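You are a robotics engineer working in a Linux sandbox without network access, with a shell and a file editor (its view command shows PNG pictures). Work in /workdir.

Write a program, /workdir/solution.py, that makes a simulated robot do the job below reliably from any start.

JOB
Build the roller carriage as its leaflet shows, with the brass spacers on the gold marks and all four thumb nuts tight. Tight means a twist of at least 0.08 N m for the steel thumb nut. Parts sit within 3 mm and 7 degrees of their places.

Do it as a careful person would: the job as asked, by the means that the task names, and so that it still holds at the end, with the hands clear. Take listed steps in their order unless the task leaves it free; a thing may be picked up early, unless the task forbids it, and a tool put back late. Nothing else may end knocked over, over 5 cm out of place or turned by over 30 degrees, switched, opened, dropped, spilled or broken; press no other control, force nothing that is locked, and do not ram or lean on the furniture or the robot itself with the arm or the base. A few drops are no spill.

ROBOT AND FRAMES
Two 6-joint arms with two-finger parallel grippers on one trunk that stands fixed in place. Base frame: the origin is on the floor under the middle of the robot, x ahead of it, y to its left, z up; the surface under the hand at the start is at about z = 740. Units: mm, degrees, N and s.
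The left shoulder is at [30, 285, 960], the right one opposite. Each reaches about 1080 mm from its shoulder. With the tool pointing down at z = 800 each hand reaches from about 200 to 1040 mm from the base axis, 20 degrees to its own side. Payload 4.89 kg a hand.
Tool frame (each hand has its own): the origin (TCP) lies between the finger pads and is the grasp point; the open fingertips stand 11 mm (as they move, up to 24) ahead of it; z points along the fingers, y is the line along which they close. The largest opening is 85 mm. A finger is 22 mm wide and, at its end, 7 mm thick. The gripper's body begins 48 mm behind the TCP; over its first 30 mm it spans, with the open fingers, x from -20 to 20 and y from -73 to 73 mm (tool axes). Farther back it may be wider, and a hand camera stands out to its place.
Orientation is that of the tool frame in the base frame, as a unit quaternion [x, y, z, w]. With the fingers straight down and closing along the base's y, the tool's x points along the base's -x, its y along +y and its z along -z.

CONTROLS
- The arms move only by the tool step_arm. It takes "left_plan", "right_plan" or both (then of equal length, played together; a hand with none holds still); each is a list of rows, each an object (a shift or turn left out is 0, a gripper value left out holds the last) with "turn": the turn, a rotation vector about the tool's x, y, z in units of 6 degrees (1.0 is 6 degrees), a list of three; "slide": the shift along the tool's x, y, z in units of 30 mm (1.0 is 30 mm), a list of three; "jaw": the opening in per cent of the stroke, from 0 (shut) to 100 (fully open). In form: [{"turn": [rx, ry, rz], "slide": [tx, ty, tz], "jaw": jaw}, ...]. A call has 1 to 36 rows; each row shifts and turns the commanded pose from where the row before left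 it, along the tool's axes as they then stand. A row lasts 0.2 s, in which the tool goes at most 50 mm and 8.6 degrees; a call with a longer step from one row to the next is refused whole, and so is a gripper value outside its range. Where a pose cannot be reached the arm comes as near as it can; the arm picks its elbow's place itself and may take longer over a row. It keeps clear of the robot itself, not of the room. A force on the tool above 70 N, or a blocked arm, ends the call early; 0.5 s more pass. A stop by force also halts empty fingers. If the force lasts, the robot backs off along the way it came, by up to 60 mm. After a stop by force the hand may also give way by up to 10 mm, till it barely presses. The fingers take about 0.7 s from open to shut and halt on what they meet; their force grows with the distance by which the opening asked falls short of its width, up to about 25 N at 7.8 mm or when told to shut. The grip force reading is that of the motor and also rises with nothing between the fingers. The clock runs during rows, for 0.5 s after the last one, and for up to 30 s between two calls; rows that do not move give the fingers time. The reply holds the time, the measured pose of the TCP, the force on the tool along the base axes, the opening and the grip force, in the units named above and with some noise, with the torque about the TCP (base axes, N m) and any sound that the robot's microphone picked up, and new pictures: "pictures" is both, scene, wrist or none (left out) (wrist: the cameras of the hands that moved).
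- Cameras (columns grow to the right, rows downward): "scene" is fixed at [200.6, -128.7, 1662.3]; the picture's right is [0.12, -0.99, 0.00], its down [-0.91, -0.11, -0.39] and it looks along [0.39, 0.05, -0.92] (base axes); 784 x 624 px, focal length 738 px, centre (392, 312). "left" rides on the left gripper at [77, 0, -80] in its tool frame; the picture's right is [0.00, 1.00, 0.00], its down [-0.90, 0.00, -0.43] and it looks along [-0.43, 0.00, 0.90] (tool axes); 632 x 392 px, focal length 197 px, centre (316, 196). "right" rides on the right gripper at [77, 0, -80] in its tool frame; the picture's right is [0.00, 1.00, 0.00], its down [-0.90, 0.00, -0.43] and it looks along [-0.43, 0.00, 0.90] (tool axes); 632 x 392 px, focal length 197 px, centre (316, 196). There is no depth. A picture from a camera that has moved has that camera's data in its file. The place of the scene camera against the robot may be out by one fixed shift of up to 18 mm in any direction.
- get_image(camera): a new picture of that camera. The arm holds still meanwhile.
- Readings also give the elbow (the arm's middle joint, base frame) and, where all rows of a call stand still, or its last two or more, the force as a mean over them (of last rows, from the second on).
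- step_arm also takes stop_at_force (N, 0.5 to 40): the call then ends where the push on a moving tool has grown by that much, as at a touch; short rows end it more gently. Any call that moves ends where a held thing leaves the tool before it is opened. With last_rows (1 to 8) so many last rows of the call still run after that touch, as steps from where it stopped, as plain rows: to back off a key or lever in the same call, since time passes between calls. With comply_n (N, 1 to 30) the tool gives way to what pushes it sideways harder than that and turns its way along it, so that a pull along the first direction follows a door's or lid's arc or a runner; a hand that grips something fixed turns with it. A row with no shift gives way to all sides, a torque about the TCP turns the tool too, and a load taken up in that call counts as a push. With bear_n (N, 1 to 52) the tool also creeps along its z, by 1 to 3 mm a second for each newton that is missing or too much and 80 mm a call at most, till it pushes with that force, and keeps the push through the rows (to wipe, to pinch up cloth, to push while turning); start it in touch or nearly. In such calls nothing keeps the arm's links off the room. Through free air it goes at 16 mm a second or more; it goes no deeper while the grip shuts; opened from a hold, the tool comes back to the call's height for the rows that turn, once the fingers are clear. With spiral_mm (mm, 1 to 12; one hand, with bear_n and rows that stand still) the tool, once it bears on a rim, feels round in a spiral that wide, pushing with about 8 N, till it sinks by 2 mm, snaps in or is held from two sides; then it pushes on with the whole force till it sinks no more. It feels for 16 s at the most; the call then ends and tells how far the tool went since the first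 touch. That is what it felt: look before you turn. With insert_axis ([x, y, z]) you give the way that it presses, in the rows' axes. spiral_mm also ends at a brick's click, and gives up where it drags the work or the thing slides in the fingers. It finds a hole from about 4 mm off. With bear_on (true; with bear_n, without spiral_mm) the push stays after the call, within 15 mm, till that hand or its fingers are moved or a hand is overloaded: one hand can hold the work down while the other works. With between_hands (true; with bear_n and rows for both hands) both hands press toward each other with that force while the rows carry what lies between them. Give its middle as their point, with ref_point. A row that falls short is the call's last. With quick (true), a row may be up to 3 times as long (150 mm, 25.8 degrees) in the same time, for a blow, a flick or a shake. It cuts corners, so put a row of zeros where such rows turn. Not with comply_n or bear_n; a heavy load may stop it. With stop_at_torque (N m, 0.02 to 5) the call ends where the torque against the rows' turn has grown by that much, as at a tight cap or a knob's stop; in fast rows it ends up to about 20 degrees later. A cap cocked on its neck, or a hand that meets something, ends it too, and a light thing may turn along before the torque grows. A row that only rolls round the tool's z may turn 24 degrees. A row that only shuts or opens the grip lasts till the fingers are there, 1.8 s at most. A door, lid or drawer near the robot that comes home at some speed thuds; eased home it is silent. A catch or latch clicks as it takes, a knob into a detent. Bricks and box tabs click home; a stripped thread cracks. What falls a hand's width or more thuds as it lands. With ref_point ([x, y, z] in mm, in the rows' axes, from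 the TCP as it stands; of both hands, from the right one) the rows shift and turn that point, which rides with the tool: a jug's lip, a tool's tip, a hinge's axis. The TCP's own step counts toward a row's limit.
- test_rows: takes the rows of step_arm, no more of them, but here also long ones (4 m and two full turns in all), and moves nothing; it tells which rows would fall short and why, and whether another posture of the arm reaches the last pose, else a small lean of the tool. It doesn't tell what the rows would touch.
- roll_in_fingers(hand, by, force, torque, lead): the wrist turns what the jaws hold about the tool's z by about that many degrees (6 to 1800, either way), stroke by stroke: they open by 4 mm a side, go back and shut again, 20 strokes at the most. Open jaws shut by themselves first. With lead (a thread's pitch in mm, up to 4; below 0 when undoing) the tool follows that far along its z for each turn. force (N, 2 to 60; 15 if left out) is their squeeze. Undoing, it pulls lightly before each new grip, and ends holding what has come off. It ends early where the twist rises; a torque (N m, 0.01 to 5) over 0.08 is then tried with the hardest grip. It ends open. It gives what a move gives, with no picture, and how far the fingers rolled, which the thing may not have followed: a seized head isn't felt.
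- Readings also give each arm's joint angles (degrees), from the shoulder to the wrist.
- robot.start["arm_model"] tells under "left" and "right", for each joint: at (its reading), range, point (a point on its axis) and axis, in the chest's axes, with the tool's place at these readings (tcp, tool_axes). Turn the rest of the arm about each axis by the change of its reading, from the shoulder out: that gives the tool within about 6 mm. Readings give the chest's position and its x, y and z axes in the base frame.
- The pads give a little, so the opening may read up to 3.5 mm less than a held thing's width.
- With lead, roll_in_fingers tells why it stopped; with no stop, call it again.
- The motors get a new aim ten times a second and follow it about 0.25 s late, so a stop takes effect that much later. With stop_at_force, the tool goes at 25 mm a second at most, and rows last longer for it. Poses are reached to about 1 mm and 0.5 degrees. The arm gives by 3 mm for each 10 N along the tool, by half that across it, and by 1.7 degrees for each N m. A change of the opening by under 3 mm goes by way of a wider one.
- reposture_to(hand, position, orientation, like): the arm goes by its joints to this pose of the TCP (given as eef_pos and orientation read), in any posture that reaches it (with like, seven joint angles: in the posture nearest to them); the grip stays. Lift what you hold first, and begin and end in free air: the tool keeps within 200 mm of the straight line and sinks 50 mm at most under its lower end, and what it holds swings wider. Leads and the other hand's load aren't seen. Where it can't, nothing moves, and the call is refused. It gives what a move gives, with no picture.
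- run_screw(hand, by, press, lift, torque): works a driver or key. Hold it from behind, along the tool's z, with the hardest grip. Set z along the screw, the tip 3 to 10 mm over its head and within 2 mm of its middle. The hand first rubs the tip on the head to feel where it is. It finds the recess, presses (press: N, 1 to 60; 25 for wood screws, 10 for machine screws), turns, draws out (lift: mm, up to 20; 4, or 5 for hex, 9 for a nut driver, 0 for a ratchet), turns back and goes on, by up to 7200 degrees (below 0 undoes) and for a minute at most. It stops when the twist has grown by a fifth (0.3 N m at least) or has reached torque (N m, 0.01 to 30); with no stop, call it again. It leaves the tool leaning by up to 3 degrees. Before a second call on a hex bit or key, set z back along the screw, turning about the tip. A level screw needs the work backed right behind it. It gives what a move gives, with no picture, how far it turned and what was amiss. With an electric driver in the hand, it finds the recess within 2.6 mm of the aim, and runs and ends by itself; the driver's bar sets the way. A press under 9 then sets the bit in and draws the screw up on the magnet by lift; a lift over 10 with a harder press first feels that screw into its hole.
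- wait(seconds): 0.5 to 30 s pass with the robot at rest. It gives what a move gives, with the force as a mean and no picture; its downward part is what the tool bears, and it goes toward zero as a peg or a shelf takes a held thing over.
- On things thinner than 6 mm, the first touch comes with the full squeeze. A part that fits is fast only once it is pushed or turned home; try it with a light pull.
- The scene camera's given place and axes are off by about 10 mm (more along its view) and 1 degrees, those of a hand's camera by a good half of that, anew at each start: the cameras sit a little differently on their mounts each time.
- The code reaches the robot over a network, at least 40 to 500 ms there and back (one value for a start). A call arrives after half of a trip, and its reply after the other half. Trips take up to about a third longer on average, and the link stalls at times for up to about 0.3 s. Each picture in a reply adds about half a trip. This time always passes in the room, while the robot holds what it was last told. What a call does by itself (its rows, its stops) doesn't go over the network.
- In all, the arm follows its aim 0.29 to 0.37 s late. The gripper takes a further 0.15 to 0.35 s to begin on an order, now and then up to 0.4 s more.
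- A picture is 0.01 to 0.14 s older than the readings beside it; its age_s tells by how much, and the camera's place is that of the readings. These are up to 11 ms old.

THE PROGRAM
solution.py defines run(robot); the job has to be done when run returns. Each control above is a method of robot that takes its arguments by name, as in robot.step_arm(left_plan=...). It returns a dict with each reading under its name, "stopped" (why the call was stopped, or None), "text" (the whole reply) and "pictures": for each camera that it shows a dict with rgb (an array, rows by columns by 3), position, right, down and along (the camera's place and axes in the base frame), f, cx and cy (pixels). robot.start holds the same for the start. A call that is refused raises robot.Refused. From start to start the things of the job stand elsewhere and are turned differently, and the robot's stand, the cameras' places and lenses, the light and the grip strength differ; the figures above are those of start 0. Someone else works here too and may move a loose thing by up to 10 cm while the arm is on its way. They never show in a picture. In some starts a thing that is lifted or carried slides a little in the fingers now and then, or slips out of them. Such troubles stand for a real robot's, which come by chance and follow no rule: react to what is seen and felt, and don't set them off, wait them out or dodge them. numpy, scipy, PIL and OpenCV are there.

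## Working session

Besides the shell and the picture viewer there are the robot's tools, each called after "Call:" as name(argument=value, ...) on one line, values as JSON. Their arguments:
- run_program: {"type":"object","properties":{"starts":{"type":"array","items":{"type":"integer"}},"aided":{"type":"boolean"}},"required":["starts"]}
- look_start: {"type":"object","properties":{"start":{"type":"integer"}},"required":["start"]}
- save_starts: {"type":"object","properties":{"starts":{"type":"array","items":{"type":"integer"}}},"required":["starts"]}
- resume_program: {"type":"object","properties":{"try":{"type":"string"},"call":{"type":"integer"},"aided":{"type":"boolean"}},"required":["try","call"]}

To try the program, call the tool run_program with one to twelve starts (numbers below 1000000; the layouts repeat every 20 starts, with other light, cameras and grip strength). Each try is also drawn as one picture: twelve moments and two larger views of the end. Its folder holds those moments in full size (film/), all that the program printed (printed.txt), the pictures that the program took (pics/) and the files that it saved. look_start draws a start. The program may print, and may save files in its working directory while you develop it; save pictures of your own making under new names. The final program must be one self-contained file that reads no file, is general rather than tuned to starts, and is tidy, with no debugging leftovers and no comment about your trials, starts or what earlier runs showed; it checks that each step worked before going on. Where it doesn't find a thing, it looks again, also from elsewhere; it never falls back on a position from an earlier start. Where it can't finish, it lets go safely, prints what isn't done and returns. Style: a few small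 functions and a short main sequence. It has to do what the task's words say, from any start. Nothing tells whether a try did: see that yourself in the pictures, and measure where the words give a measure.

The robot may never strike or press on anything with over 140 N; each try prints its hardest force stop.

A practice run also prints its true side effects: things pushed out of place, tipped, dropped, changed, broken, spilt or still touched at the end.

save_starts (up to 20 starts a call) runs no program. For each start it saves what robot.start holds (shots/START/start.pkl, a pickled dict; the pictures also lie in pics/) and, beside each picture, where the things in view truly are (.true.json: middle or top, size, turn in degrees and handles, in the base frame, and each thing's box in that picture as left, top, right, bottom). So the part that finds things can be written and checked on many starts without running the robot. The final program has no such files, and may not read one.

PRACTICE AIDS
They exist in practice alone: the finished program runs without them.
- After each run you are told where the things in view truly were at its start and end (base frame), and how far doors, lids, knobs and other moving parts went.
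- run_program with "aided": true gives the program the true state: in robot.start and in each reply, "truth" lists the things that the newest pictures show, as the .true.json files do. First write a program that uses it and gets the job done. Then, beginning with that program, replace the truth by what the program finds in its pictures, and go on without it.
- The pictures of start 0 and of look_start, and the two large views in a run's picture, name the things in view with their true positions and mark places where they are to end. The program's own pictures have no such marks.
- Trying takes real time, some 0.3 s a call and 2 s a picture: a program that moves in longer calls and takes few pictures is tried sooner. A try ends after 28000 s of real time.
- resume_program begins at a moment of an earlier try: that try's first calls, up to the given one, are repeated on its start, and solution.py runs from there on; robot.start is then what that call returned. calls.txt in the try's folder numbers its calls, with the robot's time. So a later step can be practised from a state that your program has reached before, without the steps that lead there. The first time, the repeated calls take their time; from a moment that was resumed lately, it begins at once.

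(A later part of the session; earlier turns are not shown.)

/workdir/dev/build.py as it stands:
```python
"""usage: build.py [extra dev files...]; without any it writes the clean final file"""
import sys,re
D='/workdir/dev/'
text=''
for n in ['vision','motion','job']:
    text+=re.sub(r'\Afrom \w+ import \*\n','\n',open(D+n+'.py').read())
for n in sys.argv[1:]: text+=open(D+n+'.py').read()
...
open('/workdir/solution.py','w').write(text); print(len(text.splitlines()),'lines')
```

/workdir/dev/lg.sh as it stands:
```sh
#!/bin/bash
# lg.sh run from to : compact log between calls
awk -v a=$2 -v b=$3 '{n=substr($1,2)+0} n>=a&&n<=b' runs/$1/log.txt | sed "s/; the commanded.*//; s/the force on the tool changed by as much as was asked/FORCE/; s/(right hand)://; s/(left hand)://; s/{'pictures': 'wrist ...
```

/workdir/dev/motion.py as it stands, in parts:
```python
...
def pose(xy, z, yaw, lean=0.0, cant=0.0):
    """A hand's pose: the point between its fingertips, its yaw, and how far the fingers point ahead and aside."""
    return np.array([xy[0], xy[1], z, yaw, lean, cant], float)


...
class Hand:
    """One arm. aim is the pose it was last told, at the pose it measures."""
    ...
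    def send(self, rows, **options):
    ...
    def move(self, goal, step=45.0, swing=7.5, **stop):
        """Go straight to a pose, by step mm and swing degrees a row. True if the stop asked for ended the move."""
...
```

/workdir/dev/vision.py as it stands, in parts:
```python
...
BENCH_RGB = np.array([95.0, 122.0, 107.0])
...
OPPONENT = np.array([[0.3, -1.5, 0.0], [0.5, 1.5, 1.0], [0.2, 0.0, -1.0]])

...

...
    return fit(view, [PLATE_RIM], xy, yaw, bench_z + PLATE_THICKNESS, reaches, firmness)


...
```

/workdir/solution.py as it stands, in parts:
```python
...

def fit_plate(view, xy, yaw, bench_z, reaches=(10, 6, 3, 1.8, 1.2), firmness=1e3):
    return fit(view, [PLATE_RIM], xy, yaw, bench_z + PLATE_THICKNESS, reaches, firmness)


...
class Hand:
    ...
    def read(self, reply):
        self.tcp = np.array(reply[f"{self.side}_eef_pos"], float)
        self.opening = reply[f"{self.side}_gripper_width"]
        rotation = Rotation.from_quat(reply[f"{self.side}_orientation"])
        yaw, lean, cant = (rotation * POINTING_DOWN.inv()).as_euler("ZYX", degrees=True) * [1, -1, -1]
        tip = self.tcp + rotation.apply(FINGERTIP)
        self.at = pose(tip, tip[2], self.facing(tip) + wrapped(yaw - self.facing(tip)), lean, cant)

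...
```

Call:
run_program(starts=[7,10,14,15,17,19,22,25], aided=true)

```text
start 7: the program crashed; ended at 78 s after 41 calls; force stops 0; side effects: rc spacer0 is still touched; picture: runs/013_start7/film.png
truly, at the start (base frame, mm): black carriage plate middle [628.0, 17.0, 770.0], turned -35.0 degrees; round spacer middle [582.0, 210.0, 746.0], turned 82.0 degrees; white guide roller middle [519.0, -80.0, 746.0], turned -76.0 degrees; round spacer middle [487.0, -119.0, 746.0], turned -146.0 degrees; white guide roller middle [377.0, -83.0, 746.0], turned -44.0 degrees; brass spacer middle [467.0, -59.0, 746.0], turned 129.0 degrees; white guide roller middle [532.0, -147.0, 746.0], turned -48.0 degrees; brass spacer middle [808.0, -194.0, 746.0], turned 19.0 degrees; white guide roller middle [742.0, -68.0, 746.0], turned -14.0 degrees; orange bridge bar middle [405.0, 18.0, 744.0], turned 98.0 degrees; orange bridge bar middle [700.0, -284.0, 744.0], turned -63.0 degrees; steel thumb nut middle [738.0, -150.0, 747.0], turned -113.0 degrees; steel thumb nut middle [537.0, 130.0, 747.0], turned -52.0 degrees; steel thumb nut middle [797.0, -20.0, 747.0], turned -124.0 degrees; steel thumb nut middle [677.0, 158.0, 747.0], turned 89.0 degrees; roller carriage leaflet middle [873.0, 164.0, 873.0], turned -42.0 degrees
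truly, at the end (base frame, mm): black carriage plate middle [628.0, 17.0, 770.0], turned -35.0 degrees; round spacer middle [574.0, 4.0, 817.0], turned 177.0 degrees; white guide roller middle [519.0, -80.0, 746.0], turned -76.0 degrees; round spacer middle [487.0, -119.0, 746.0], turned -146.0 degrees; white guide roller middle [377.0, -83.0, 746.0], turned -44.0 degrees; brass spacer middle [467.0, -59.0, 746.0], turned 129.0 degrees; white guide roller middle [532.0, -147.0, 746.0], turned -48.0 degrees; brass spacer middle [808.0, -194.0, 746.0], turned 19.0 degrees; white guide roller middle [742.0, -68.0, 746.0], turned -14.0 degrees; orange bridge bar middle [405.0, 18.0, 744.0], turned 98.0 degrees; orange bridge bar middle [700.0, -284.0, 744.0], turned -63.0 degrees; steel thumb nut middle [738.0, -150.0, 747.0], turned -113.0 degrees; steel thumb nut middle [537.0, 130.0, 747.0], turned -52.0 degrees; steel thumb nut middle [797.0, -20.0, 747.0], turned -124.0 degrees; steel thumb nut middle [677.0, 158.0, 747.0], turned 89.0 degrees; roller carriage leaflet middle [873.0, 164.0, 873.0], turned -42.0 degrees
truly, parts that move: flat spares box inner wall turns from 90 (shut) to 0 (open) degrees: 0 at the start, 0 to 0 on the way, 0 at the end
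calls 41 rt 83
Traceback (most recent call last):
  File "solution.py", line 867, in run
    try: _run(robot)
         ~~~~^^^^^^^
  File "solution.py", line 806, in run
    mount(work, steps[0])
    ~~~~~^^^^^^^^^^^^^^^^
  File "solution.py", line 854, in _g
    try: out = f(*a, **k)
               ~^^^^^^^^^
  File "solution.py", line 741, in mount
    put_on(work, pick(work, part), step)
    ~~~~~~^^^^^^^^^^^^^^^^^^^^^^^^^^^^^^
  File "solution.py", line 701, in put_on
    line_up(work, hand, step)
    ~~~~~~~^^^^^^^^^^^^^^^^^^
  File "solution.py", line 854, in _g
    try: out = f(*a, **k)
               ~^^^^^^^^^
  File "solution.py", line 676, in line_up
    part = held_part(work, hand, work.check_plate(), step.kind)
                                 ~~~~~~~~~~~~~~~~^^
  File "solution.py", line 854, in _g
    try: out = f(*a, **k)
               ~^^^^^^^^^
  File "solution.py", line 558, in check_plate
    plate = max((fit_plate(view, self.plate.xy, self.plate.yaw, self.bench_z, REACHES[first:]) for first in (0, 2)),
  File "solution.py", line 558, in <genexpr>
    plate = max((fit_plate(view, self.plate.xy, self.plate.yaw, self.bench_z, REACHES[first:]) for first in (0, 2)),
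                                                                              ^^^^^^^
NameError: name 'REACHES' is not defined

start 10: the program crashed; ended at 70 s after 41 calls; force stops 0; side effects: rc spacer1 is still touched; picture: runs/013_start10/film.png
truly, at the start (base frame, mm): black carriage plate middle [586.0, 6.0, 770.0], turned 158.0 degrees; round spacer middle [611.0, 167.0, 746.0], turned -152.0 degrees; white guide roller middle [388.0, -19.0, 746.0], turned 97.0 degrees; round spacer middle [687.0, 118.0, 746.0], turned -108.0 degrees; white guide roller middle [540.0, 150.0, 746.0], turned -2.0 degrees; brass spacer middle [797.0, -67.0, 746.0], turned -54.0 degrees; white guide roller middle [704.0, -36.0, 746.0], turned 31.0 degrees; brass spacer middle [270.0, 59.0, 746.0], turned -70.0 degrees; white guide roller middle [735.0, 34.0, 746.0], turned -143.0 degrees; orange bridge bar middle [446.0, 96.0, 744.0], turned 165.0 degrees; orange bridge bar middle [485.0, -122.0, 744.0], turned -138.0 degrees; steel thumb nut middle [566.0, 212.0, 747.0], turned -53.0 degrees; steel thumb nut middle [492.0, 254.0, 747.0], turned -66.0 degrees; steel thumb nut middle [664.0, -66.0, 747.0], turned -66.0 degrees; steel thumb nut middle [403.0, 141.0, 747.0], turned 134.0 degrees; roller carriage leaflet middle [747.0, 310.0, 873.0], turned -53.0 degrees
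truly, at the end (base frame, mm): black carriage plate middle [586.0, 6.0, 770.0], turned 158.0 degrees; round spacer middle [611.0, 167.0, 746.0], turned -152.0 degrees; white guide roller middle [388.0, -19.0, 746.0], turned 97.0 degrees; round spacer middle [634.0, 28.0, 819.0], turned -80.0 degrees; white guide roller middle [540.0, 150.0, 746.0], turned -2.0 degrees; brass spacer middle [797.0, -67.0, 746.0], turned -54.0 degrees; white guide roller middle [704.0, -36.0, 746.0], turned 31.0 degrees; brass spacer middle [270.0, 59.0, 746.0], turned -70.0 degrees; white guide roller middle [735.0, 34.0, 746.0], turned -143.0 degrees; orange bridge bar middle [446.0, 96.0, 744.0], turned 165.0 degrees; orange bridge bar middle [485.0, -122.0, 744.0], turned -138.0 degrees; steel thumb nut middle [566.0, 212.0, 747.0], turned -53.0 degrees; steel thumb nut middle [492.0, 254.0, 747.0], turned -66.0 degrees; steel thumb nut middle [664.0, -66.0, 747.0], turned -66.0 degrees; steel thumb nut middle [403.0, 141.0, 747.0], turned 134.0 degrees; flat spares box inner wall middle [685.0, -190.0, 741.0], turned to 0.0 degrees (shut 90.0, open 0.0)
truly, parts that move: flat spares box inner wall turns from 90 (shut) to 0 (open) degrees: 0 at the start, 0 to 0 on the way, 0 at the end
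calls 41 rt 80
Traceback (most recent call last):
  File "solution.py", line 867, in run
    try: _run(robot)
         ~~~~^^^^^^^
  File "solution.py", line 806, in run
    mount(work, steps[0])
    ~~~~~^^^^^^^^^^^^^^^^
  File "solution.py", line 854, in _g
    try: out = f(*a, **k)
               ~^^^^^^^^^
  File "solution.py", line 741, in mount
    put_on(work, pick(work, part), step)
    ~~~~~~^^^^^^^^^^^^^^^^^^^^^^^^^^^^^^
  File "solution.py", line 701, in put_on
    line_up(work, hand, step)
    ~~~~~~~^^^^^^^^^^^^^^^^^^
  File "solution.py", line 854, in _g
    try: out = f(*a, **k)
               ~^^^^^^^^^
  File "solution.py", line 676, in line_up
    part = held_part(work, hand, work.check_plate(), step.kind)
                                 ~~~~~~~~~~~~~~~~^^
  File "solution.py", line 854, in _g
    try: out = f(*a, **k)
               ~^^^^^^^^^
  File "solution.py", line 558, in check_plate
    plate = max((fit_plate(view, self.plate.xy, self.plate.yaw, self.bench_z, REACHES[first:]) for first in (0, 2)),
  File "solution.py", line 558, in <genexpr>
    plate = max((fit_plate(view, self.plate.xy, self.plate.yaw, self.bench_z, REACHES[first:]) for first in (0, 2)),
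                                                                              ^^^^^^^
NameError: name 'REACHES' is not defined

start 14: the program crashed; ended at 76 s after 41 calls; force stops 0; side effects: rc spacer0 is still touched; picture: runs/013_start14/film.png
truly, at the start (base frame, mm): black carriage plate middle [567.0, -50.0, 770.0], turned 127.0 degrees; round spacer middle [661.0, 93.0, 746.0], turned -49.0 degrees; white guide roller middle [444.0, 5.0, 746.0], turned 129.0 degrees; round spacer middle [425.0, -138.0, 746.0], turned 153.0 degrees; white guide roller middle [382.0, -114.0, 746.0], turned -132.0 degrees; brass spacer middle [688.0, -145.0, 746.0], turned 134.0 degrees; white guide roller middle [731.0, -251.0, 746.0], turned 143.0 degrees; brass spacer middle [736.0, -31.0, 746.0], turned 0.0 degrees; white guide roller middle [601.0, -174.0, 746.0], turned 96.0 degrees; orange bridge bar middle [580.0, 110.0, 744.0], turned 55.0 degrees; orange bridge bar middle [498.0, -235.0, 744.0], turned -125.0 degrees; steel thumb nut middle [514.0, -181.0, 747.0], turned 130.0 degrees; steel thumb nut middle [484.0, -146.0, 747.0], turned -90.0 degrees; steel thumb nut middle [678.0, 11.0, 747.0], turned 109.0 degrees; steel thumb nut middle [766.0, -178.0, 747.0], turned 3.0 degrees; roller carriage leaflet middle [800.0, 150.0, 873.0], turned -48.0 degrees
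truly, at the end (base frame, mm): black carriage plate middle [567.0, -50.0, 770.0], turned 127.0 degrees; round spacer middle [620.0, -53.0, 816.0], turned -63.0 degrees; white guide roller middle [444.0, 5.0, 746.0], turned 129.0 degrees; round spacer middle [425.0, -138.0, 746.0], turned 153.0 degrees; white guide roller middle [382.0, -114.0, 746.0], turned -132.0 degrees; brass spacer middle [688.0, -145.0, 746.0], turned 134.0 degrees; white guide roller middle [731.0, -251.0, 746.0], turned 143.0 degrees; brass spacer middle [736.0, -31.0, 746.0], turned 0.0 degrees; white guide roller middle [601.0, -174.0, 746.0], turned 96.0 degrees; orange bridge bar middle [580.0, 110.0, 744.0], turned 55.0 degrees; orange bridge bar middle [498.0, -235.0, 744.0], turned -125.0 degrees; steel thumb nut middle [514.0, -181.0, 747.0], turned 130.0 degrees; steel thumb nut middle [484.0, -146.0, 747.0], turned -90.0 degrees; steel thumb nut middle [678.0, 11.0, 747.0], turned 109.0 degrees; steel thumb nut middle [766.0, -178.0, 747.0], turned 3.0 degrees; roller carriage leaflet middle [800.0, 150.0, 873.0], turned -48.0 degrees
truly, parts that move: flat spares box right front ear turns from 90 (shut) to 0 (open) degrees: -0 at the start, -0 to -0 on the way, -0 at the end; flat spares box inner wall turns from 90 (shut) to 0 (open) degrees: 0 at the start, 0 to 0 on the way, 0 at the end
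calls 41 rt 82
Traceback (most recent call last):
  File "solution.py", line 867, in run
    try: _run(robot)
         ~~~~^^^^^^^
  File "solution.py", line 806, in run
    mount(work, steps[0])
    ~~~~~^^^^^^^^^^^^^^^^
  File "solution.py", line 854, in _g
    try: out = f(*a, **k)
               ~^^^^^^^^^
  File "solution.py", line 741, in mount
    put_on(work, pick(work, part), step)
    ~~~~~~^^^^^^^^^^^^^^^^^^^^^^^^^^^^^^
  File "solution.py", line 701, in put_on
    line_up(work, hand, step)
    ~~~~~~~^^^^^^^^^^^^^^^^^^
  File "solution.py", line 854, in _g
    try: out = f(*a, **k)
               ~^^^^^^^^^
  File "solution.py", line 676, in line_up
    part = held_part(work, hand, work.check_plate(), step.kind)
                                 ~~~~~~~~~~~~~~~~^^
  File "solution.py", line 854, in _g
    try: out = f(*a, **k)
               ~^^^^^^^^^
  File "solution.py", line 558, in check_plate
    plate = max((fit_plate(view, self.plate.xy, self.plate.yaw, self.bench_z, REACHES[first:]) for first in (0, 2)),
  File "solution.py", line 558, in <genexpr>
    plate = max((fit_plate(view, self.plate.xy, self.plate.yaw, self.bench_z, REACHES[first:]) for first in (0, 2)),
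                                                                              ^^^^^^^
NameError: name 'REACHES' is not defined

start 15: the program crashed; ended at 77 s after 41 calls; force stops 0; side effects: rc spacer1 is still touched; picture: runs/013_start15/film.png
truly, at the start (base frame, mm): black carriage plate middle [446.0, 59.0, 770.0], turned -50.0 degrees; round spacer middle [672.0, 36.0, 746.0], turned -113.0 degrees; white guide roller middle [588.0, 9.0, 746.0], turned 34.0 degrees; round spacer middle [581.0, -77.0, 746.0], turned 14.0 degrees; white guide roller middle [369.0, 135.0, 746.0], turned -32.0 degrees; brass spacer middle [574.0, 156.0, 746.0], turned -168.0 degrees; white guide roller middle [645.0, -52.0, 746.0], turned 84.0 degrees; brass spacer middle [629.0, -135.0, 746.0], turned -129.0 degrees; white guide roller middle [701.0, -107.0, 746.0], turned -116.0 degrees; orange bridge bar middle [551.0, 286.0, 744.0], turned -83.0 degrees; orange bridge bar middle [841.0, -44.0, 744.0], turned 23.0 degrees; steel thumb nut middle [434.0, 204.0, 747.0], turned 18.0 degrees; steel thumb nut middle [609.0, 54.0, 747.0], turned 45.0 degrees; steel thumb nut middle [700.0, 98.0, 747.0], turned 66.0 degrees; steel thumb nut middle [702.0, -20.0, 747.0], turned 103.0 degrees; roller carriage leaflet middle [818.0, 279.0, 873.0], turned -51.0 degrees
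truly, at the end (base frame, mm): black carriage plate middle [446.0, 59.0, 770.0], turned -50.0 degrees; round spacer middle [672.0, 36.0, 746.0], turned -113.0 degrees; white guide roller middle [588.0, 9.0, 746.0], turned 34.0 degrees; round spacer middle [393.0, 60.0, 817.0], turned 114.0 degrees; white guide roller middle [369.0, 135.0, 746.0], turned -32.0 degrees; brass spacer middle [574.0, 156.0, 746.0], turned -168.0 degrees; white guide roller middle [645.0, -52.0, 746.0], turned 84.0 degrees; brass spacer middle [629.0, -135.0, 746.0], turned -129.0 degrees; white guide roller middle [701.0, -107.0, 746.0], turned -116.0 degrees; orange bridge bar middle [551.0, 286.0, 744.0], turned -83.0 degrees; orange bridge bar middle [841.0, -44.0, 744.0], turned 23.0 degrees; steel thumb nut middle [434.0, 204.0, 747.0], turned 18.0 degrees; steel thumb nut middle [609.0, 54.0, 747.0], turned 45.0 degrees; steel thumb nut middle [700.0, 98.0, 747.0], turned 66.0 degrees; steel thumb nut middle [702.0, -20.0, 747.0], turned 103.0 degrees; flat spares box inner wall middle [756.0, -190.0, 741.0], turned to 0.0 degrees (shut 90.0, open 0.0)
truly, parts that move: flat spares box inner wall turns from 90 (shut) to 0 (open) degrees: 0 at the start, 0 to 0 on the way, 0 at the end
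calls 41 rt 86
Traceback (most recent call last):
  File "solution.py", line 867, in run
    try: _run(robot)
         ~~~~^^^^^^^
  File "solution.py", line 806, in run
    mount(work, steps[0])
    ~~~~~^^^^^^^^^^^^^^^^
  File "solution.py", line 854, in _g
    try: out = f(*a, **k)
               ~^^^^^^^^^
  File "solution.py", line 741, in mount
    put_on(work, pick(work, part), step)
    ~~~~~~^^^^^^^^^^^^^^^^^^^^^^^^^^^^^^
  File "solution.py", line 701, in put_on
    line_up(work, hand, step)
    ~~~~~~~^^^^^^^^^^^^^^^^^^
  File "solution.py", line 854, in _g
    try: out = f(*a, **k)
               ~^^^^^^^^^
  File "solution.py", line 676, in line_up
    part = held_part(work, hand, work.check_plate(), step.kind)
                                 ~~~~~~~~~~~~~~~~^^
  File "solution.py", line 854, in _g
    try: out = f(*a, **k)
               ~^^^^^^^^^
  File "solution.py", line 558, in check_plate
    plate = max((fit_plate(view, self.plate.xy, self.plate.yaw, self.bench_z, REACHES[first:]) for first in (0, 2)),
  File "solution.py", line 558, in <genexpr>
    plate = max((fit_plate(view, self.plate.xy, self.plate.yaw, self.bench_z, REACHES[first:]) for first in (0, 2)),
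                                                                              ^^^^^^^
NameError: name 'REACHES' is not defined

start 17: the program crashed; ended at 73 s after 41 calls; force stops 0; side effects: rc spacer0 is still touched; picture: runs/013_start17/film.png
truly, at the start (base frame, mm): black carriage plate middle [688.0, 61.0, 770.0], turned -147.0 degrees; round spacer middle [602.0, 125.0, 746.0], turned -104.0 degrees; white guide roller middle [589.0, 367.0, 746.0], turned 64.0 degrees; round spacer middle [575.0, 171.0, 746.0], turned 150.0 degrees; white guide roller middle [469.0, 186.0, 746.0], turned 28.0 degrees; brass spacer middle [546.0, 215.0, 746.0], turned -94.0 degrees; white guide roller middle [708.0, -110.0, 746.0], turned -99.0 degrees; brass spacer middle [808.0, -50.0, 746.0], turned 137.0 degrees; white guide roller middle [754.0, -37.0, 746.0], turned -165.0 degrees; orange bridge bar middle [607.0, -46.0, 744.0], turned -91.0 degrees; orange bridge bar middle [596.0, -158.0, 744.0], turned 59.0 degrees; steel thumb nut middle [765.0, 126.0, 747.0], turned 127.0 degrees; steel thumb nut middle [602.0, 252.0, 747.0], turned -75.0 degrees; steel thumb nut middle [461.0, 71.0, 747.0], turned -164.0 degrees; steel thumb nut middle [830.0, 40.0, 747.0], turned 68.0 degrees; flat spares box inner wall middle [791.0, -155.0, 741.0], turned to 0.0 degrees (shut 90.0, open 0.0)
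truly, at the end (base frame, mm): black carriage plate middle [688.0, 61.0, 770.0], turned -147.0 degrees; round spacer middle [692.0, 112.0, 819.0], turned -141.0 degrees; white guide roller middle [589.0, 367.0, 746.0], turned 64.0 degrees; round spacer middle [575.0, 171.0, 746.0], turned 150.0 degrees; white guide roller middle [469.0, 186.0, 746.0], turned 28.0 degrees; brass spacer middle [546.0, 215.0, 746.0], turned -94.0 degrees; white guide roller middle [708.0, -110.0, 746.0], turned -99.0 degrees; brass spacer middle [808.0, -50.0, 746.0], turned 137.0 degrees; white guide roller middle [754.0, -37.0, 746.0], turned -165.0 degrees; orange bridge bar middle [607.0, -46.0, 744.0], turned -91.0 degrees; orange bridge bar middle [596.0, -158.0, 744.0], turned 59.0 degrees; steel thumb nut middle [765.0, 126.0, 747.0], turned 127.0 degrees; steel thumb nut middle [602.0, 252.0, 747.0], turned -75.0 degrees; steel thumb nut middle [461.0, 71.0, 747.0], turned -164.0 degrees; steel thumb nut middle [830.0, 40.0, 747.0], turned 68.0 degrees; roller carriage leaflet middle [864.0, 278.0, 873.0], turned -38.0 degrees
truly, parts that move: flat spares box inner wall turns from 90 (shut) to 0 (open) degrees: 0 at the start, 0 to 0 on the way, 0 at the end
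calls 41 rt 83
Traceback (most recent call last):
  File "solution.py", line 867, in run
    try: _run(robot)
         ~~~~^^^^^^^
  File "solution.py", line 806, in run
    mount(work, steps[0])
    ~~~~~^^^^^^^^^^^^^^^^
  File "solution.py", line 854, in _g
    try: out = f(*a, **k)
               ~^^^^^^^^^
  File "solution.py", line 741, in mount
    put_on(work, pick(work, part), step)
    ~~~~~~^^^^^^^^^^^^^^^^^^^^^^^^^^^^^^
  File "solution.py", line 701, in put_on
    line_up(work, hand, step)
    ~~~~~~~^^^^^^^^^^^^^^^^^^
  File "solution.py", line 854, in _g
    try: out = f(*a, **k)
               ~^^^^^^^^^
  File "solution.py", line 676, in line_up
    part = held_part(work, hand, work.check_plate(), step.kind)
                                 ~~~~~~~~~~~~~~~~^^
  File "solution.py", line 854, in _g
    try: out = f(*a, **k)
               ~^^^^^^^^^
  File "solution.py", line 558, in check_plate
    plate = max((fit_plate(view, self.plate.xy, self.plate.yaw, self.bench_z, REACHES[first:]) for first in (0, 2)),
  File "solution.py", line 558, in <genexpr>
    plate = max((fit_plate(view, self.plate.xy, self.plate.yaw, self.bench_z, REACHES[first:]) for first in (0, 2)),
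                                                                              ^^^^^^^
NameError: name 'REACHES' is not defined

start 19: the program crashed; ended at 80 s after 43 calls; force stops 0; side effects: rc spacer1 is still touched; picture: runs/013_start19/film.png
truly, at the start (base frame, mm): black carriage plate middle [579.0, 1.0, 770.0], turned 131.0 degrees; round spacer middle [509.0, -287.0, 746.0], turned 26.0 degrees; white guide roller middle [361.0, -108.0, 746.0], turned 155.0 degrees; round spacer middle [730.0, -83.0, 746.0], turned -132.0 degrees; white guide roller middle [316.0, 12.0, 746.0], turned -174.0 degrees; brass spacer middle [698.0, -134.0, 746.0], turned 161.0 degrees; white guide roller middle [666.0, -65.0, 746.0], turned 139.0 degrees; brass spacer middle [768.0, -113.0, 746.0], turned -66.0 degrees; white guide roller middle [472.0, -123.0, 746.0], turned 73.0 degrees; orange bridge bar middle [383.0, -54.0, 744.0], turned -133.0 degrees; orange bridge bar middle [579.0, -184.0, 744.0], turned 51.0 degrees; steel thumb nut middle [451.0, 57.0, 747.0], turned -84.0 degrees; steel thumb nut middle [629.0, -142.0, 747.0], turned 81.0 degrees; steel thumb nut middle [475.0, 101.0, 747.0], turned -123.0 degrees; steel thumb nut middle [565.0, -241.0, 747.0], turned -56.0 degrees; roller carriage leaflet middle [781.0, 197.0, 873.0], turned -35.0 degrees
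truly, at the end (base frame, mm): black carriage plate middle [579.0, 1.0, 770.0], turned 131.0 degrees; round spacer middle [509.0, -287.0, 746.0], turned 26.0 degrees; white guide roller middle [361.0, -108.0, 746.0], turned 155.0 degrees; round spacer middle [631.0, 1.0, 819.0], turned -122.0 degrees; white guide roller middle [316.0, 12.0, 746.0], turned -174.0 degrees; brass spacer middle [698.0, -134.0, 746.0], turned 161.0 degrees; white guide roller middle [666.0, -65.0, 746.0], turned 139.0 degrees; brass spacer middle [768.0, -113.0, 746.0], turned -66.0 degrees; white guide roller middle [472.0, -123.0, 746.0], turned 73.0 degrees; orange bridge bar middle [383.0, -54.0, 744.0], turned -133.0 degrees; orange bridge bar middle [579.0, -184.0, 744.0], turned 51.0 degrees; steel thumb nut middle [451.0, 57.0, 747.0], turned -84.0 degrees; steel thumb nut middle [629.0, -142.0, 747.0], turned 81.0 degrees; steel thumb nut middle [475.0, 101.0, 747.0], turned -123.0 degrees; steel thumb nut middle [565.0, -241.0, 747.0], turned -56.0 degrees; roller carriage leaflet middle [781.0, 197.0, 873.0], turned -35.0 degrees
truly, parts that move: flat spares box right front ear turns from 90 (shut) to 0 (open) degrees: -0 at the start, -0 to -0 on the way, -0 at the end; flat spares box inner wall turns from 90 (shut) to 0 (open) degrees: 0 at the start, 0 to 0 on the way, 0 at the end; flat spares box left front ear turns from 90 (shut) to 0 (open) degrees: -0 at the start, -0 to -0 on the way, -0 at the end
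calls 43 rt 92
Traceback (most recent call last):
  File "solution.py", line 867, in run
    try: _run(robot)
         ~~~~^^^^^^^
  File "solution.py", line 806, in run
    mount(work, steps[0])
    ~~~~~^^^^^^^^^^^^^^^^
  File "solution.py", line 854, in _g
    try: out = f(*a, **k)
               ~^^^^^^^^^
  File "solution.py", line 741, in mount
    put_on(work, pick(work, part), step)
    ~~~~~~^^^^^^^^^^^^^^^^^^^^^^^^^^^^^^
  File "solution.py", line 701, in put_on
    line_up(work, hand, step)
    ~~~~~~~^^^^^^^^^^^^^^^^^^
  File "solution.py", line 854, in _g
    try: out = f(*a, **k)
               ~^^^^^^^^^
  File "solution.py", line 676, in line_up
    part = held_part(work, hand, work.check_plate(), step.kind)
                                 ~~~~~~~~~~~~~~~~^^
  File "solution.py", line 854, in _g
    try: out = f(*a, **k)
               ~^^^^^^^^^
  File "solution.py", line 558, in check_plate
    plate = max((fit_plate(view, self.plate.xy, self.plate.yaw, self.bench_z, REACHES[first:]) for first in (0, 2)),
  File "solution.py", line 558, in <genexpr>
    plate = max((fit_plate(view, self.plate.xy, self.plate.yaw, self.bench_z, REACHES[first:]) for first in (0, 2)),
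                                                                              ^^^^^^^
NameError: name 'REACHES' is not defined

start 22: the program crashed; ended at 72 s after 41 calls; force stops 0; side effects: rc spacer0 is still touched; picture: runs/013_start22/film.png
truly, at the start (base frame, mm): black carriage plate middle [630.0, 73.0, 770.0], turned -142.0 degrees; round spacer middle [517.0, -57.0, 746.0], turned 43.0 degrees; white guide roller middle [721.0, 129.0, 746.0], turned 125.0 degrees; round spacer middle [494.0, 89.0, 746.0], turned -109.0 degrees; white guide roller middle [659.0, -120.0, 746.0], turned -84.0 degrees; brass spacer middle [711.0, -35.0, 746.0], turned 125.0 degrees; white guide roller middle [537.0, -106.0, 746.0], turned 54.0 degrees; brass spacer middle [752.0, -156.0, 746.0], turned 46.0 degrees; white guide roller middle [823.0, -76.0, 746.0], turned -39.0 degrees; orange bridge bar middle [558.0, 145.0, 744.0], turned 132.0 degrees; orange bridge bar middle [774.0, 34.0, 744.0], turned -180.0 degrees; steel thumb nut middle [494.0, 169.0, 747.0], turned -114.0 degrees; steel thumb nut middle [740.0, 205.0, 747.0], turned -17.0 degrees; steel thumb nut middle [538.0, -25.0, 747.0], turned -5.0 degrees; steel thumb nut middle [685.0, 167.0, 747.0], turned 66.0 degrees; flat spares box inner wall middle [826.0, -190.0, 741.0], turned to 0.0 degrees (shut 90.0, open 0.0)
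truly, at the end (base frame, mm): black carriage plate middle [630.0, 73.0, 770.0], turned -142.0 degrees; round spacer middle [633.0, 126.0, 817.0], turned 101.0 degrees; white guide roller middle [721.0, 129.0, 746.0], turned 125.0 degrees; round spacer middle [494.0, 89.0, 746.0], turned -109.0 degrees; white guide roller middle [659.0, -120.0, 746.0], turned -84.0 degrees; brass spacer middle [711.0, -35.0, 746.0], turned 125.0 degrees; white guide roller middle [537.0, -106.0, 746.0], turned 54.0 degrees; brass spacer middle [752.0, -156.0, 746.0], turned 46.0 degrees; white guide roller middle [823.0, -76.0, 746.0], turned -39.0 degrees; orange bridge bar middle [558.0, 145.0, 744.0], turned 132.0 degrees; orange bridge bar middle [774.0, 34.0, 744.0], turned -180.0 degrees; steel thumb nut middle [494.0, 169.0, 747.0], turned -114.0 degrees; steel thumb nut middle [740.0, 205.0, 747.0], turned -17.0 degrees; steel thumb nut middle [538.0, -24.0, 747.0], turned -5.0 degrees; steel thumb nut middle [685.0, 167.0, 747.0], turned 66.0 degrees; roller carriage leaflet middle [902.0, 270.0, 873.0], turned -39.0 degrees
truly, parts that move: flat spares box inner wall turns from 90 (shut) to 0 (open) degrees: 0 at the start, 0 to 0 on the way, 0 at the end
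calls 41 rt 83
Traceback (most recent call last):
  File "solution.py", line 867, in run
    try: _run(robot)
         ~~~~^^^^^^^
  File "solution.py", line 806, in run
    mount(work, steps[0])
    ~~~~~^^^^^^^^^^^^^^^^
  File "solution.py", line 854, in _g
    try: out = f(*a, **k)
               ~^^^^^^^^^
  File "solution.py", line 741, in mount
    put_on(work, pick(work, part), step)
    ~~~~~~^^^^^^^^^^^^^^^^^^^^^^^^^^^^^^
  File "solution.py", line 701, in put_on
    line_up(work, hand, step)
    ~~~~~~~^^^^^^^^^^^^^^^^^^
  File "solution.py", line 854, in _g
    try: out = f(*a, **k)
               ~^^^^^^^^^
  File "solution.py", line 676, in line_up
    part = held_part(work, hand, work.check_plate(), step.kind)
                                 ~~~~~~~~~~~~~~~~^^
  File "solution.py", line 854, in _g
    try: out = f(*a, **k)
               ~^^^^^^^^^
  File "solution.py", line 558, in check_plate
    plate = max((fit_plate(view, self.plate.xy, self.plate.yaw, self.bench_z, REACHES[first:]) for first in (0, 2)),
  File "solution.py", line 558, in <genexpr>
    plate = max((fit_plate(view, self.plate.xy, self.plate.yaw, self.bench_z, REACHES[first:]) for first in (0, 2)),
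                                                                              ^^^^^^^
NameError: name 'REACHES' is not defined

start 25: the program crashed; ended at 89 s after 45 calls; force stops 0; side effects: rc spacer0 is still touched; picture: runs/013_start25/film.png
truly, at the start (base frame, mm): black carriage plate middle [755.0, -6.0, 770.0], turned 80.0 degrees; round spacer middle [478.0, 10.0, 746.0], turned 33.0 degrees; white guide roller middle [584.0, 86.0, 746.0], turned 78.0 degrees; round spacer middle [389.0, -16.0, 746.0], turned 25.0 degrees; white guide roller middle [487.0, 108.0, 746.0], turned -130.0 degrees; brass spacer middle [622.0, -242.0, 746.0], turned 84.0 degrees; white guide roller middle [556.0, -54.0, 746.0], turned -142.0 degrees; brass spacer middle [541.0, 30.0, 746.0], turned 108.0 degrees; white guide roller middle [676.0, -107.0, 746.0], turned 162.0 degrees; orange bridge bar middle [555.0, -141.0, 744.0], turned 27.0 degrees; orange bridge bar middle [723.0, -211.0, 744.0], turned -72.0 degrees; steel thumb nut middle [631.0, 207.0, 747.0], turned 93.0 degrees; steel thumb nut middle [615.0, 292.0, 747.0], turned 17.0 degrees; steel thumb nut middle [707.0, 122.0, 747.0], turned -74.0 degrees; steel thumb nut middle [911.0, -143.0, 747.0], turned -109.0 degrees; flat spares box right front ear middle [795.0, -364.0, 741.0], turned to -0.0 degrees (shut 90.0, open 0.0)
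truly, at the end (base frame, mm): black carriage plate middle [755.0, -6.0, 770.0], turned 80.0 degrees; round spacer middle [786.0, -47.0, 824.0], turned -25.0 degrees; white guide roller middle [584.0, 86.0, 746.0], turned 78.0 degrees; round spacer middle [389.0, -16.0, 746.0], turned 25.0 degrees; white guide roller middle [487.0, 108.0, 746.0], turned -130.0 degrees; brass spacer middle [622.0, -242.0, 746.0], turned 84.0 degrees; white guide roller middle [556.0, -54.0, 746.0], turned -142.0 degrees; brass spacer middle [541.0, 30.0, 746.0], turned 108.0 degrees; white guide roller middle [676.0, -107.0, 746.0], turned 162.0 degrees; orange bridge bar middle [555.0, -141.0, 744.0], turned 27.0 degrees; orange bridge bar middle [723.0, -211.0, 744.0], turned -72.0 degrees; steel thumb nut middle [631.0, 207.0, 747.0], turned 93.0 degrees; steel thumb nut middle [615.0, 292.0, 747.0], turned 17.0 degrees; steel thumb nut middle [707.0, 122.0, 747.0], turned -74.0 degrees; steel thumb nut middle [911.0, -143.0, 747.0], turned -109.0 degrees; flat spares box inner wall middle [826.0, -261.0, 741.0], turned to 0.0 degrees (shut 90.0, open 0.0)
truly, parts that move: flat spares box right front ear turns from 90 (shut) to 0 (open) degrees: -0 at the start, -0 to -0 on the way, -0 at the end; flat spares box inner wall turns from 90 (shut) to 0 (open) degrees: 0 at the start, 0 to 0 on the way, 0 at the end
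calls 45 rt 111
Traceback (most recent call last):
  File "solution.py", line 867, in run
    try: _run(robot)
         ~~~~^^^^^^^
  File "solution.py", line 806, in run
    mount(work, steps[0])
    ~~~~~^^^^^^^^^^^^^^^^
  File "solution.py", line 854, in _g
    try: out = f(*a, **k)
               ~^^^^^^^^^
  File "solution.py", line 741, in mount
    put_on(work, pick(work, part), step)
    ~~~~~~^^^^^^^^^^^^^^^^^^^^^^^^^^^^^^
  File "solution.py", line 701, in put_on
    line_up(work, hand, step)
    ~~~~~~~^^^^^^^^^^^^^^^^^^
  File "solution.py", line 854, in _g
    try: out = f(*a, **k)
               ~^^^^^^^^^
  File "solution.py", line 676, in line_up
    part = held_part(work, hand, work.check_plate(), step.kind)
                                 ~~~~~~~~~~~~~~~~^^
  File "solution.py", line 854, in _g
    try: out = f(*a, **k)
               ~^^^^^^^^^
  File "solution.py", line 558, in check_plate
    plate = max((fit_plate(view, self.plate.xy, self.plate.yaw, self.bench_z, REACHES[first:]) for first in (0, 2)),
  File "solution.py", line 558, in <genexpr>
    plate = max((fit_plate(view, self.plate.xy, self.plate.yaw, self.bench_z, REACHES[first:]) for first in (0, 2)),
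                                                                              ^^^^^^^
NameError: name 'REACHES' is not defined
```

```bash
cd /workdir && python3 - <<'E'
p='dev/vision.py'; s=open(p).read()
if 'REACHES =' not in s:
    s=s.replace("def fit_plate(view, xy, yaw, bench_z, reaches=(10, 6, 3, 1.8, 1.2), firmness=1e3):","def fit_plate(view, xy, yaw, bench_z, reaches=REACHES, firmness=1e3):")
    s=s.replace("OPPONENT = np.array(","REACHES = (10, 6, 3, 1.8, 1.2)  # how far from its supposed place the plate's rim is sought, round by round\nOPPONENT = np.array(",1)
    open(p,'w').write(s)
p='dev/build.py'; s=open(p).read()
if 'symtable' not in s:
    s=s.replace("compile(text,'solution.py','exec');","""import symtable,builtins
env={'__name__':'__main__'}; import os,tempfile; os.chdir(tempfile.mkdtemp()); exec(compile(text,'solution.py','exec'),env)
def walk(t):
    for y in t.get_symbols():
        if y.is_global() and y.is_referenced(): yield y.get_name()
    for c in t.get_children(): yield from walk(c)
used=set(walk(symtable.symtable(text,'s','exec'))); missing=[n for n in used if n not in env and not hasattr(builtins,n)]
assert not missing, missing
print('unused:',[n for n in env if n not in used and not n.startswith('_') and n!='run'])
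""").replace("\n open('/workdir/sol","\nopen('/workdir/sol")
    open(p,'w').write(s)
E
python3 dev/build.py hooks x_notight x_stats; dev/lg.sh 013_start25 28 45 200 | grep -v " \. r [0-9]*r at\| jaw"; ls runs | tail -3
```

```text
[28 48s rt49] . r 1r PIC at [753.42 -81.44 874.91 26.24 9.21 0.38] F [0.3, -0.1, 0] Mz -0.02 w 0.0 g 34.2 j7 -10.5 
[28 48s rt49] T [('plate', [755, -6, 770], 80, 0)]
[30 55s rt62] . r 1r PIC at [833.08 -1.74 876.71 28.25 9.23 0.43] F [0.2, -0.1, -0.5] Mz -0.01 w 0.0 g 35.0 j7 -8.8 
[30 55s rt62] T [('plate', [755, -6, 770], 80, 0)]
[32 63s rt75] . r 1r PIC at [592.66 -43.3 870.29 35.06 8.82 0.62] F [-0.4, -0.2, 0.1] Mz 0.04 w 0.0 g 34.5 j7 -12.0 
[32 63s rt75] T [('plate', [755, -6, 770], 80, 0)]
[32 63s rt84] < locate <round spacer [477.91 10.13] yaw 0.0 sup 0.87 gr [-0.06 -0.03]> 
[32 63s rt84] > pick [ <round spacer [477.91 10.13] yaw 0.0 sup 0.87 gr [-0.06 -0.03]>]
[36 73s rt91] . r 1r PIC at [473.42 8.73 804.81 49.91 0.85 0.9 ] F [-0.4, -1.3, -0.7] Mz -0.02 w 31.7 g 0.1 j7 -16.5 
[36 73s rt91] T [('space', [478, 10, 746], 33, 0)]
[36 73s rt93] < look_at [ <round spacer [477.64 10.35] yaw 0.0 sup 0.84 gr [0.02 0.04]>] 
[36 73s rt93] < grip_yaw 50.00 
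[39 77s rt97] . r 1r PIC at [474.42 9.63 762.41 49.81 0.85 0.9 ] F [0.1, 0.2, -0.4] Mz 0.06 w 31.7 g 0.0 j7 -16.5 
[39 77s rt97] T [('space', [478, 10, 746], 33, 0)]
[39 77s rt98] < look_at [ <round spacer [477.86 10.49] yaw 0.0 sup 0.84 gr [-0.02 0.1 ]>] 
[41 82s rt101] . r 8r {force': 5.0} at [475.33 9.99 739.6 49.91 0.64 0.8 ] F [-0.9, -0.1, 0.7] Mz -0.01 w 31.7 g 0.5 j7 -16.5 row 8 FORCE
[43 85s rt105] T [('space', [475, 12, 818], 35, 1)]
[43 85s rt105] < pick right 
[43 85s rt105] > line_up [ right round spacer@[-34. -40.]]
[44 88s rt109] T [('space', [786, -47, 824], -25, 1)]
[45 89s rt111] . r 1r PIC at [783.54 -46.96 818.41 -10.22 1.44 -0.59] F [-0.8, -0.2, -1.3] Mz -0.01 w 15.6 g 45.3 j7 28.1 
[45 89s rt111] T [('space', [786, -47, 824], -25, 1)]
[45 89s rt111] ! check_plate NameError("name 'REACHES' is not defined")
[45 89s rt111] ! line_up NameError("name 'REACHES' is not defined")
[45 89s rt111] ! mount NameError("name 'REACHES' is not defined")
013_start22
013_start25
013_start7Traceback (most recent call last):
  File "/workdir/dev/build.py", line 15, in <module>
    assert not missing, missing
           ^^^^^^^^^^^
AssertionError: ['y', 'stud']
```

```bash
cd /workdir && sed -i 's/^used=set(walk(symtable.symtable(text,.s.,.exec.))); missing=\[n for n in used if/top=symtable.symtable(text,"s","exec"); used=set(walk(top)); missing=[n for c in top.get_children() for n in walk(c) if/' dev/build.py && python3 dev/build.py hooks x_notight x_stats; dev/lg.sh 013_start25 0 45 150 | grep -v " T \| jaw\|look_at\| ! " | sed 's/ F \[[^]]*\]//; s/ Mz.* j7/ j7/' | awk '!/PIC/'
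```

```text
unused: []
882 lines
[0 0s rt0] > __init__ [ <__main__.Robot object at 0x7f1a4abb52b0>]
[1 2s rt1] . l 4r at [ 599.5 283.3 1076.1 -0. -0. -0. ] j7 0.3 
[2 3s rt2] . r 5r at [ 549.95 -263.9 1076. 0. 0.11 -0. ] j7 2.6 
[3 5s rt4] . l 7r at [ 339.35 419.05 1076.1 0. 0.11 0.11] j7 -28.6 
[5 10s rt8] . r 7r at [ 431.4 -0.7 1079. 0. -0. -0. ] j7 34.6 
[7 14s rt11] . r 5r at [ 609.14 0.11 1076.79 0.04 19.58 0.24] j7 28.5 
[9 17s rt15] . r 5r at [ 786.98 -0.8 1075.6 -0. 1.15 -0.23] j7 20.9 
[10 19s rt17] . r 4r at [792.68 -1.55 913. -0. 1.15 -0.11] j7 20.7 
[11 20s rt18] < find_plate < [748.02 0.22] yaw 79.9 sup 0.57 gr [-2.06]> 
[12 22s rt20] . r 7r at [733.82 -81.92 835.41 -49.81 0.81 -1.26] j7 66.3 
[14 25s rt24] . r 7r at [ 733.42 -55.33 812.2 -100.13 -0.57 -0.93] j7 118.5 
[16 29s rt27] . r 10r at [802.54 -9.23 832.64 -29.76 1.05 14.22] j7 53.6 
[18 32s rt31] . r 8r at [764.85 8.47 858.44 20.23 19.26 0.16] j7 1.9 
[20 35s rt34] . r 8r at [783.46 45.2 833.12 70.13 0.85 -14. ] j7 -50.4 
[22 39s rt38] . r 10r at [699.19 35.88 812.51 140.22 -0.78 0.89] j7 -114.4 
[24 42s rt41] . r 9r at [693.45 66.42 833.81 80.19 0.27 1.28] j7 -52.1 
[25 43s rt44] < calibrate [[ -5.95 -28.14 -113.28 -0.33 -0.07 0.02] 740.24 [754.7 -5.67] 79.64] 
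[25 43s rt44] > mount [ round spacer@[-34. -40.]]
[25 43s rt44] > locate [ round spacer [754.7 -5.67]]
[26 45s rt45] . r 1r at [693.65 66.62 873.41 80.35 0.27 1.28] j7 -52.3 
[27 47s rt47] . r 8r at [753.56 -81.49 875.42 26.12 9.35 0.29] j7 -10.5 
[29 54s rt60] . r 3r at [833. -1.61 876.8 28.25 8.98 0.49] j7 -8.9 
[31 62s rt73] . r 6r at [591.94 -43.33 870.3 35.06 9.08 0.58] j7 -12.0 
[32 63s rt84] < locate <round spacer [477.91 10.13] yaw 0.0 sup 0.87 gr [-0.06 -0.03]> 
[32 63s rt84] > pick [ <round spacer [477.91 10.13] yaw 0.0 sup 0.87 gr [-0.06 -0.03]>]
[34 71s rt89] . r 3r at [470.26 8.94 869.31 49.91 0.75 1.11] j7 -16.3 
[35 72s rt90] . r 2r at [473.07 8.71 805.1 49.91 0.74 0.85] j7 -16.5 
[36 73s rt93] < grip_yaw 50.00 
[37 75s rt94] . r 1r at [473.82 9.93 805.11 49.81 0.85 0.9 ] j7 -16.4 
[38 77s rt95] . r 4r at [474.39 9.66 762.31 49.91 0.69 0.95] j7 -16.5 
[40 80s rt100] . r 3r at [474.42 9.63 754.51 49.91 0.85 0.9 ] j7 -16.5 
[41 82s rt101] . r 8r {force': 5.0} at [475.33 9.99 739.6 49.91 0.64 0.8 ] j7 -16.5 row 8 FORCE
[43 85s rt105] . r 4r at [473.27 10.71 812.3 49.8 0.74 0.85] j7 -16.4 
[43 85s rt105] < pick right 
[43 85s rt105] > line_up [ right round spacer@[-34. -40.]]
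[44 88s rt109] . r 11r at [783.34 -46.96 818.61 -10.33 1.44 -0.59] j7 28.1 
```

```bash
cd /workdir && cat > dev/x_short.py <<'E'

def run(robot):
    np.set_printoptions(suppress=True, precision=2)
    h = Hand(robot, 'right'); send = h.send; f = open('log.txt', 'w')
    def s(rows, **o):
        r = send(rows, **o); print(r['stopped'], '|', [l for l in r['text'].split('\n') if not l.startswith(('left_', 'right_', 'chest', 'time'))], file=f); return r
    h.send = s
    for g in [pose((803, 0), 1076, 0), pose((803, 0), 916, 0), pose((500, 0), 916, 0), pose((500, 0), 1076, 0), pose((790, 0), 1076, 0), pose((500, 0), 1076, 0), pose((900, 0), 1076, 0), pose((500, 0), 1076, 0)]:
        h.move(g); print(g, h.at - h.aim, file=f)
    g = pose((500, 0), 1076, 0)
    for i in range(2):
        r = h.send([{}])
        r = robot.reposture_to(hand='right', position=[500, 0, 1100], orientation=[0, 1, 0, 0], like=r['right_joint angles']); print(r['text'], list(r) if i else '', file=f); h.read(r); h.aim = g
    for g in [pose((703, 0), 916, 0), pose((400, 0), 916, 0)]:
        h.move(g); print(g, h.at - h.aim, file=f)
E
python3 dev/build.py x_short
```

```text
unused: ['Step']
829 lines
```

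Call:
resume_program(try="013_start25", call=6)

```text
start 25: the program ran to its end; ended at 37 s after 14 calls; force stops 0; side effects: none; picture: runs/014_start25/film.png
truly, at the start (base frame, mm): black carriage plate middle [755.0, -6.0, 770.0], turned 80.0 degrees; round spacer middle [478.0, 10.0, 746.0], turned 33.0 degrees; white guide roller middle [584.0, 86.0, 746.0], turned 78.0 degrees; round spacer middle [389.0, -16.0, 746.0], turned 25.0 degrees; white guide roller middle [487.0, 108.0, 746.0], turned -130.0 degrees; brass spacer middle [622.0, -242.0, 746.0], turned 84.0 degrees; white guide roller middle [556.0, -54.0, 746.0], turned -142.0 degrees; brass spacer middle [541.0, 30.0, 746.0], turned 108.0 degrees; white guide roller middle [676.0, -107.0, 746.0], turned 162.0 degrees; orange bridge bar middle [555.0, -141.0, 744.0], turned 27.0 degrees; orange bridge bar middle [723.0, -211.0, 744.0], turned -72.0 degrees; steel thumb nut middle [631.0, 207.0, 747.0], turned 93.0 degrees; steel thumb nut middle [615.0, 292.0, 747.0], turned 17.0 degrees; steel thumb nut middle [707.0, 122.0, 747.0], turned -74.0 degrees; steel thumb nut middle [911.0, -143.0, 747.0], turned -109.0 degrees; flat spares box right front ear middle [795.0, -364.0, 741.0], turned to -0.0 degrees (shut 90.0, open 0.0)
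truly, at the end (base frame, mm): black carriage plate middle [755.0, -6.0, 770.0], turned 80.0 degrees; round spacer middle [478.0, 10.0, 746.0], turned 33.0 degrees; white guide roller middle [584.0, 86.0, 746.0], turned 78.0 degrees; round spacer middle [389.0, -16.0, 746.0], turned 25.0 degrees; white guide roller middle [487.0, 108.0, 746.0], turned -130.0 degrees; brass spacer middle [622.0, -242.0, 746.0], turned 84.0 degrees; white guide roller middle [556.0, -54.0, 746.0], turned -142.0 degrees; brass spacer middle [541.0, 30.0, 746.0], turned 108.0 degrees; white guide roller middle [676.0, -107.0, 746.0], turned 162.0 degrees; orange bridge bar middle [555.0, -141.0, 744.0], turned 27.0 degrees; orange bridge bar middle [723.0, -211.0, 744.0], turned -72.0 degrees; steel thumb nut middle [631.0, 207.0, 747.0], turned 93.0 degrees; steel thumb nut middle [615.0, 292.0, 747.0], turned 17.0 degrees; steel thumb nut middle [707.0, 122.0, 747.0], turned -74.0 degrees; steel thumb nut middle [911.0, -143.0, 747.0], turned -109.0 degrees
truly, parts that move: flat spares box right front ear turns from 90 (shut) to 0 (open) degrees: -0 at the start, -0 to -0 on the way, -0 at the end
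```

```bash
cd /workdir && d=$(ls -dt runs/* | head -1); echo $d; grep -v "^left_\|^chest\|_force\|_moment\|_elbow\|_width" $d/log.txt | cut -c1-420
```

```text
runs/014_start25
```

```bash
cd /workdir && ls -la runs/014_start25; sed -i "s/open('log.txt', 'w')/open('log.txt', 'w', buffering=1)/" dev/x_short.py; python3 dev/build.py x_short; cut -c1-300 runs/014_start25/calls.txt | tail -15
```

```text
total 1188
drwxr-xr-x  4 agent agent    4096 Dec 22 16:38 .
drwxr-xr-x 35 agent agent    4096 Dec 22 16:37 ..
-rw-r--r--  1 agent agent     375 Jan  1  1970 calls.txt
drwxr-xr-x  2 agent agent    4096 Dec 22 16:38 film
-rw-r--r--  1 agent agent 1155456 Jan  1  1970 film.png
-rw-r--r--  1 agent agent       0 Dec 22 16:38 log.txt
drwxr-xr-x  2 agent agent    4096 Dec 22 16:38 pics
-rw-r--r--  1 agent agent       0 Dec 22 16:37 printed.txt
-rw-r--r--  1 agent agent   36706 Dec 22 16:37 solution.py
unused: ['Step']
829 lines
6 11.9 s step_arm
7 14.8 s step_arm
8 16.3 s step_arm
9 18.4 s step_arm
10 19.9 s step_arm
11 21.9 s step_arm
12 24.0 s step_arm
13 26.1 s step_arm
14 28.8 s step_arm
15 29.6 s step_arm
16 30.9 s reposture_to
17 31.8 s step_arm
18 32.7 s reposture_to
19 34.5 s step_arm
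20 36.6 s step_arm
```

Call:
resume_program(try="013_start25", call=6)

```text
start 25: the program ran to its end; ended at 37 s after 14 calls; force stops 0; side effects: none; picture: runs/015_start25/film.png
truly, at the start (base frame, mm): black carriage plate middle [755.0, -6.0, 770.0], turned 80.0 degrees; round spacer middle [478.0, 10.0, 746.0], turned 33.0 degrees; white guide roller middle [584.0, 86.0, 746.0], turned 78.0 degrees; round spacer middle [389.0, -16.0, 746.0], turned 25.0 degrees; white guide roller middle [487.0, 108.0, 746.0], turned -130.0 degrees; brass spacer middle [622.0, -242.0, 746.0], turned 84.0 degrees; white guide roller middle [556.0, -54.0, 746.0], turned -142.0 degrees; brass spacer middle [541.0, 30.0, 746.0], turned 108.0 degrees; white guide roller middle [676.0, -107.0, 746.0], turned 162.0 degrees; orange bridge bar middle [555.0, -141.0, 744.0], turned 27.0 degrees; orange bridge bar middle [723.0, -211.0, 744.0], turned -72.0 degrees; steel thumb nut middle [631.0, 207.0, 747.0], turned 93.0 degrees; steel thumb nut middle [615.0, 292.0, 747.0], turned 17.0 degrees; steel thumb nut middle [707.0, 122.0, 747.0], turned -74.0 degrees; steel thumb nut middle [911.0, -143.0, 747.0], turned -109.0 degrees; flat spares box right front ear middle [795.0, -364.0, 741.0], turned to -0.0 degrees (shut 90.0, open 0.0)
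truly, at the end (base frame, mm): black carriage plate middle [755.0, -6.0, 770.0], turned 80.0 degrees; round spacer middle [478.0, 10.0, 746.0], turned 33.0 degrees; white guide roller middle [584.0, 86.0, 746.0], turned 78.0 degrees; round spacer middle [389.0, -16.0, 746.0], turned 25.0 degrees; white guide roller middle [487.0, 108.0, 746.0], turned -130.0 degrees; brass spacer middle [622.0, -242.0, 746.0], turned 84.0 degrees; white guide roller middle [556.0, -54.0, 746.0], turned -142.0 degrees; brass spacer middle [541.0, 30.0, 746.0], turned 108.0 degrees; white guide roller middle [676.0, -107.0, 746.0], turned 162.0 degrees; orange bridge bar middle [555.0, -141.0, 744.0], turned 27.0 degrees; orange bridge bar middle [723.0, -211.0, 744.0], turned -72.0 degrees; steel thumb nut middle [631.0, 207.0, 747.0], turned 93.0 degrees; steel thumb nut middle [615.0, 292.0, 747.0], turned 17.0 degrees; steel thumb nut middle [707.0, 122.0, 747.0], turned -74.0 degrees; steel thumb nut middle [911.0, -143.0, 747.0], turned -109.0 degrees
truly, parts that move: flat spares box right front ear turns from 90 (shut) to 0 (open) degrees: -0 at the start, -0 to -0 on the way, -0 at the end
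```

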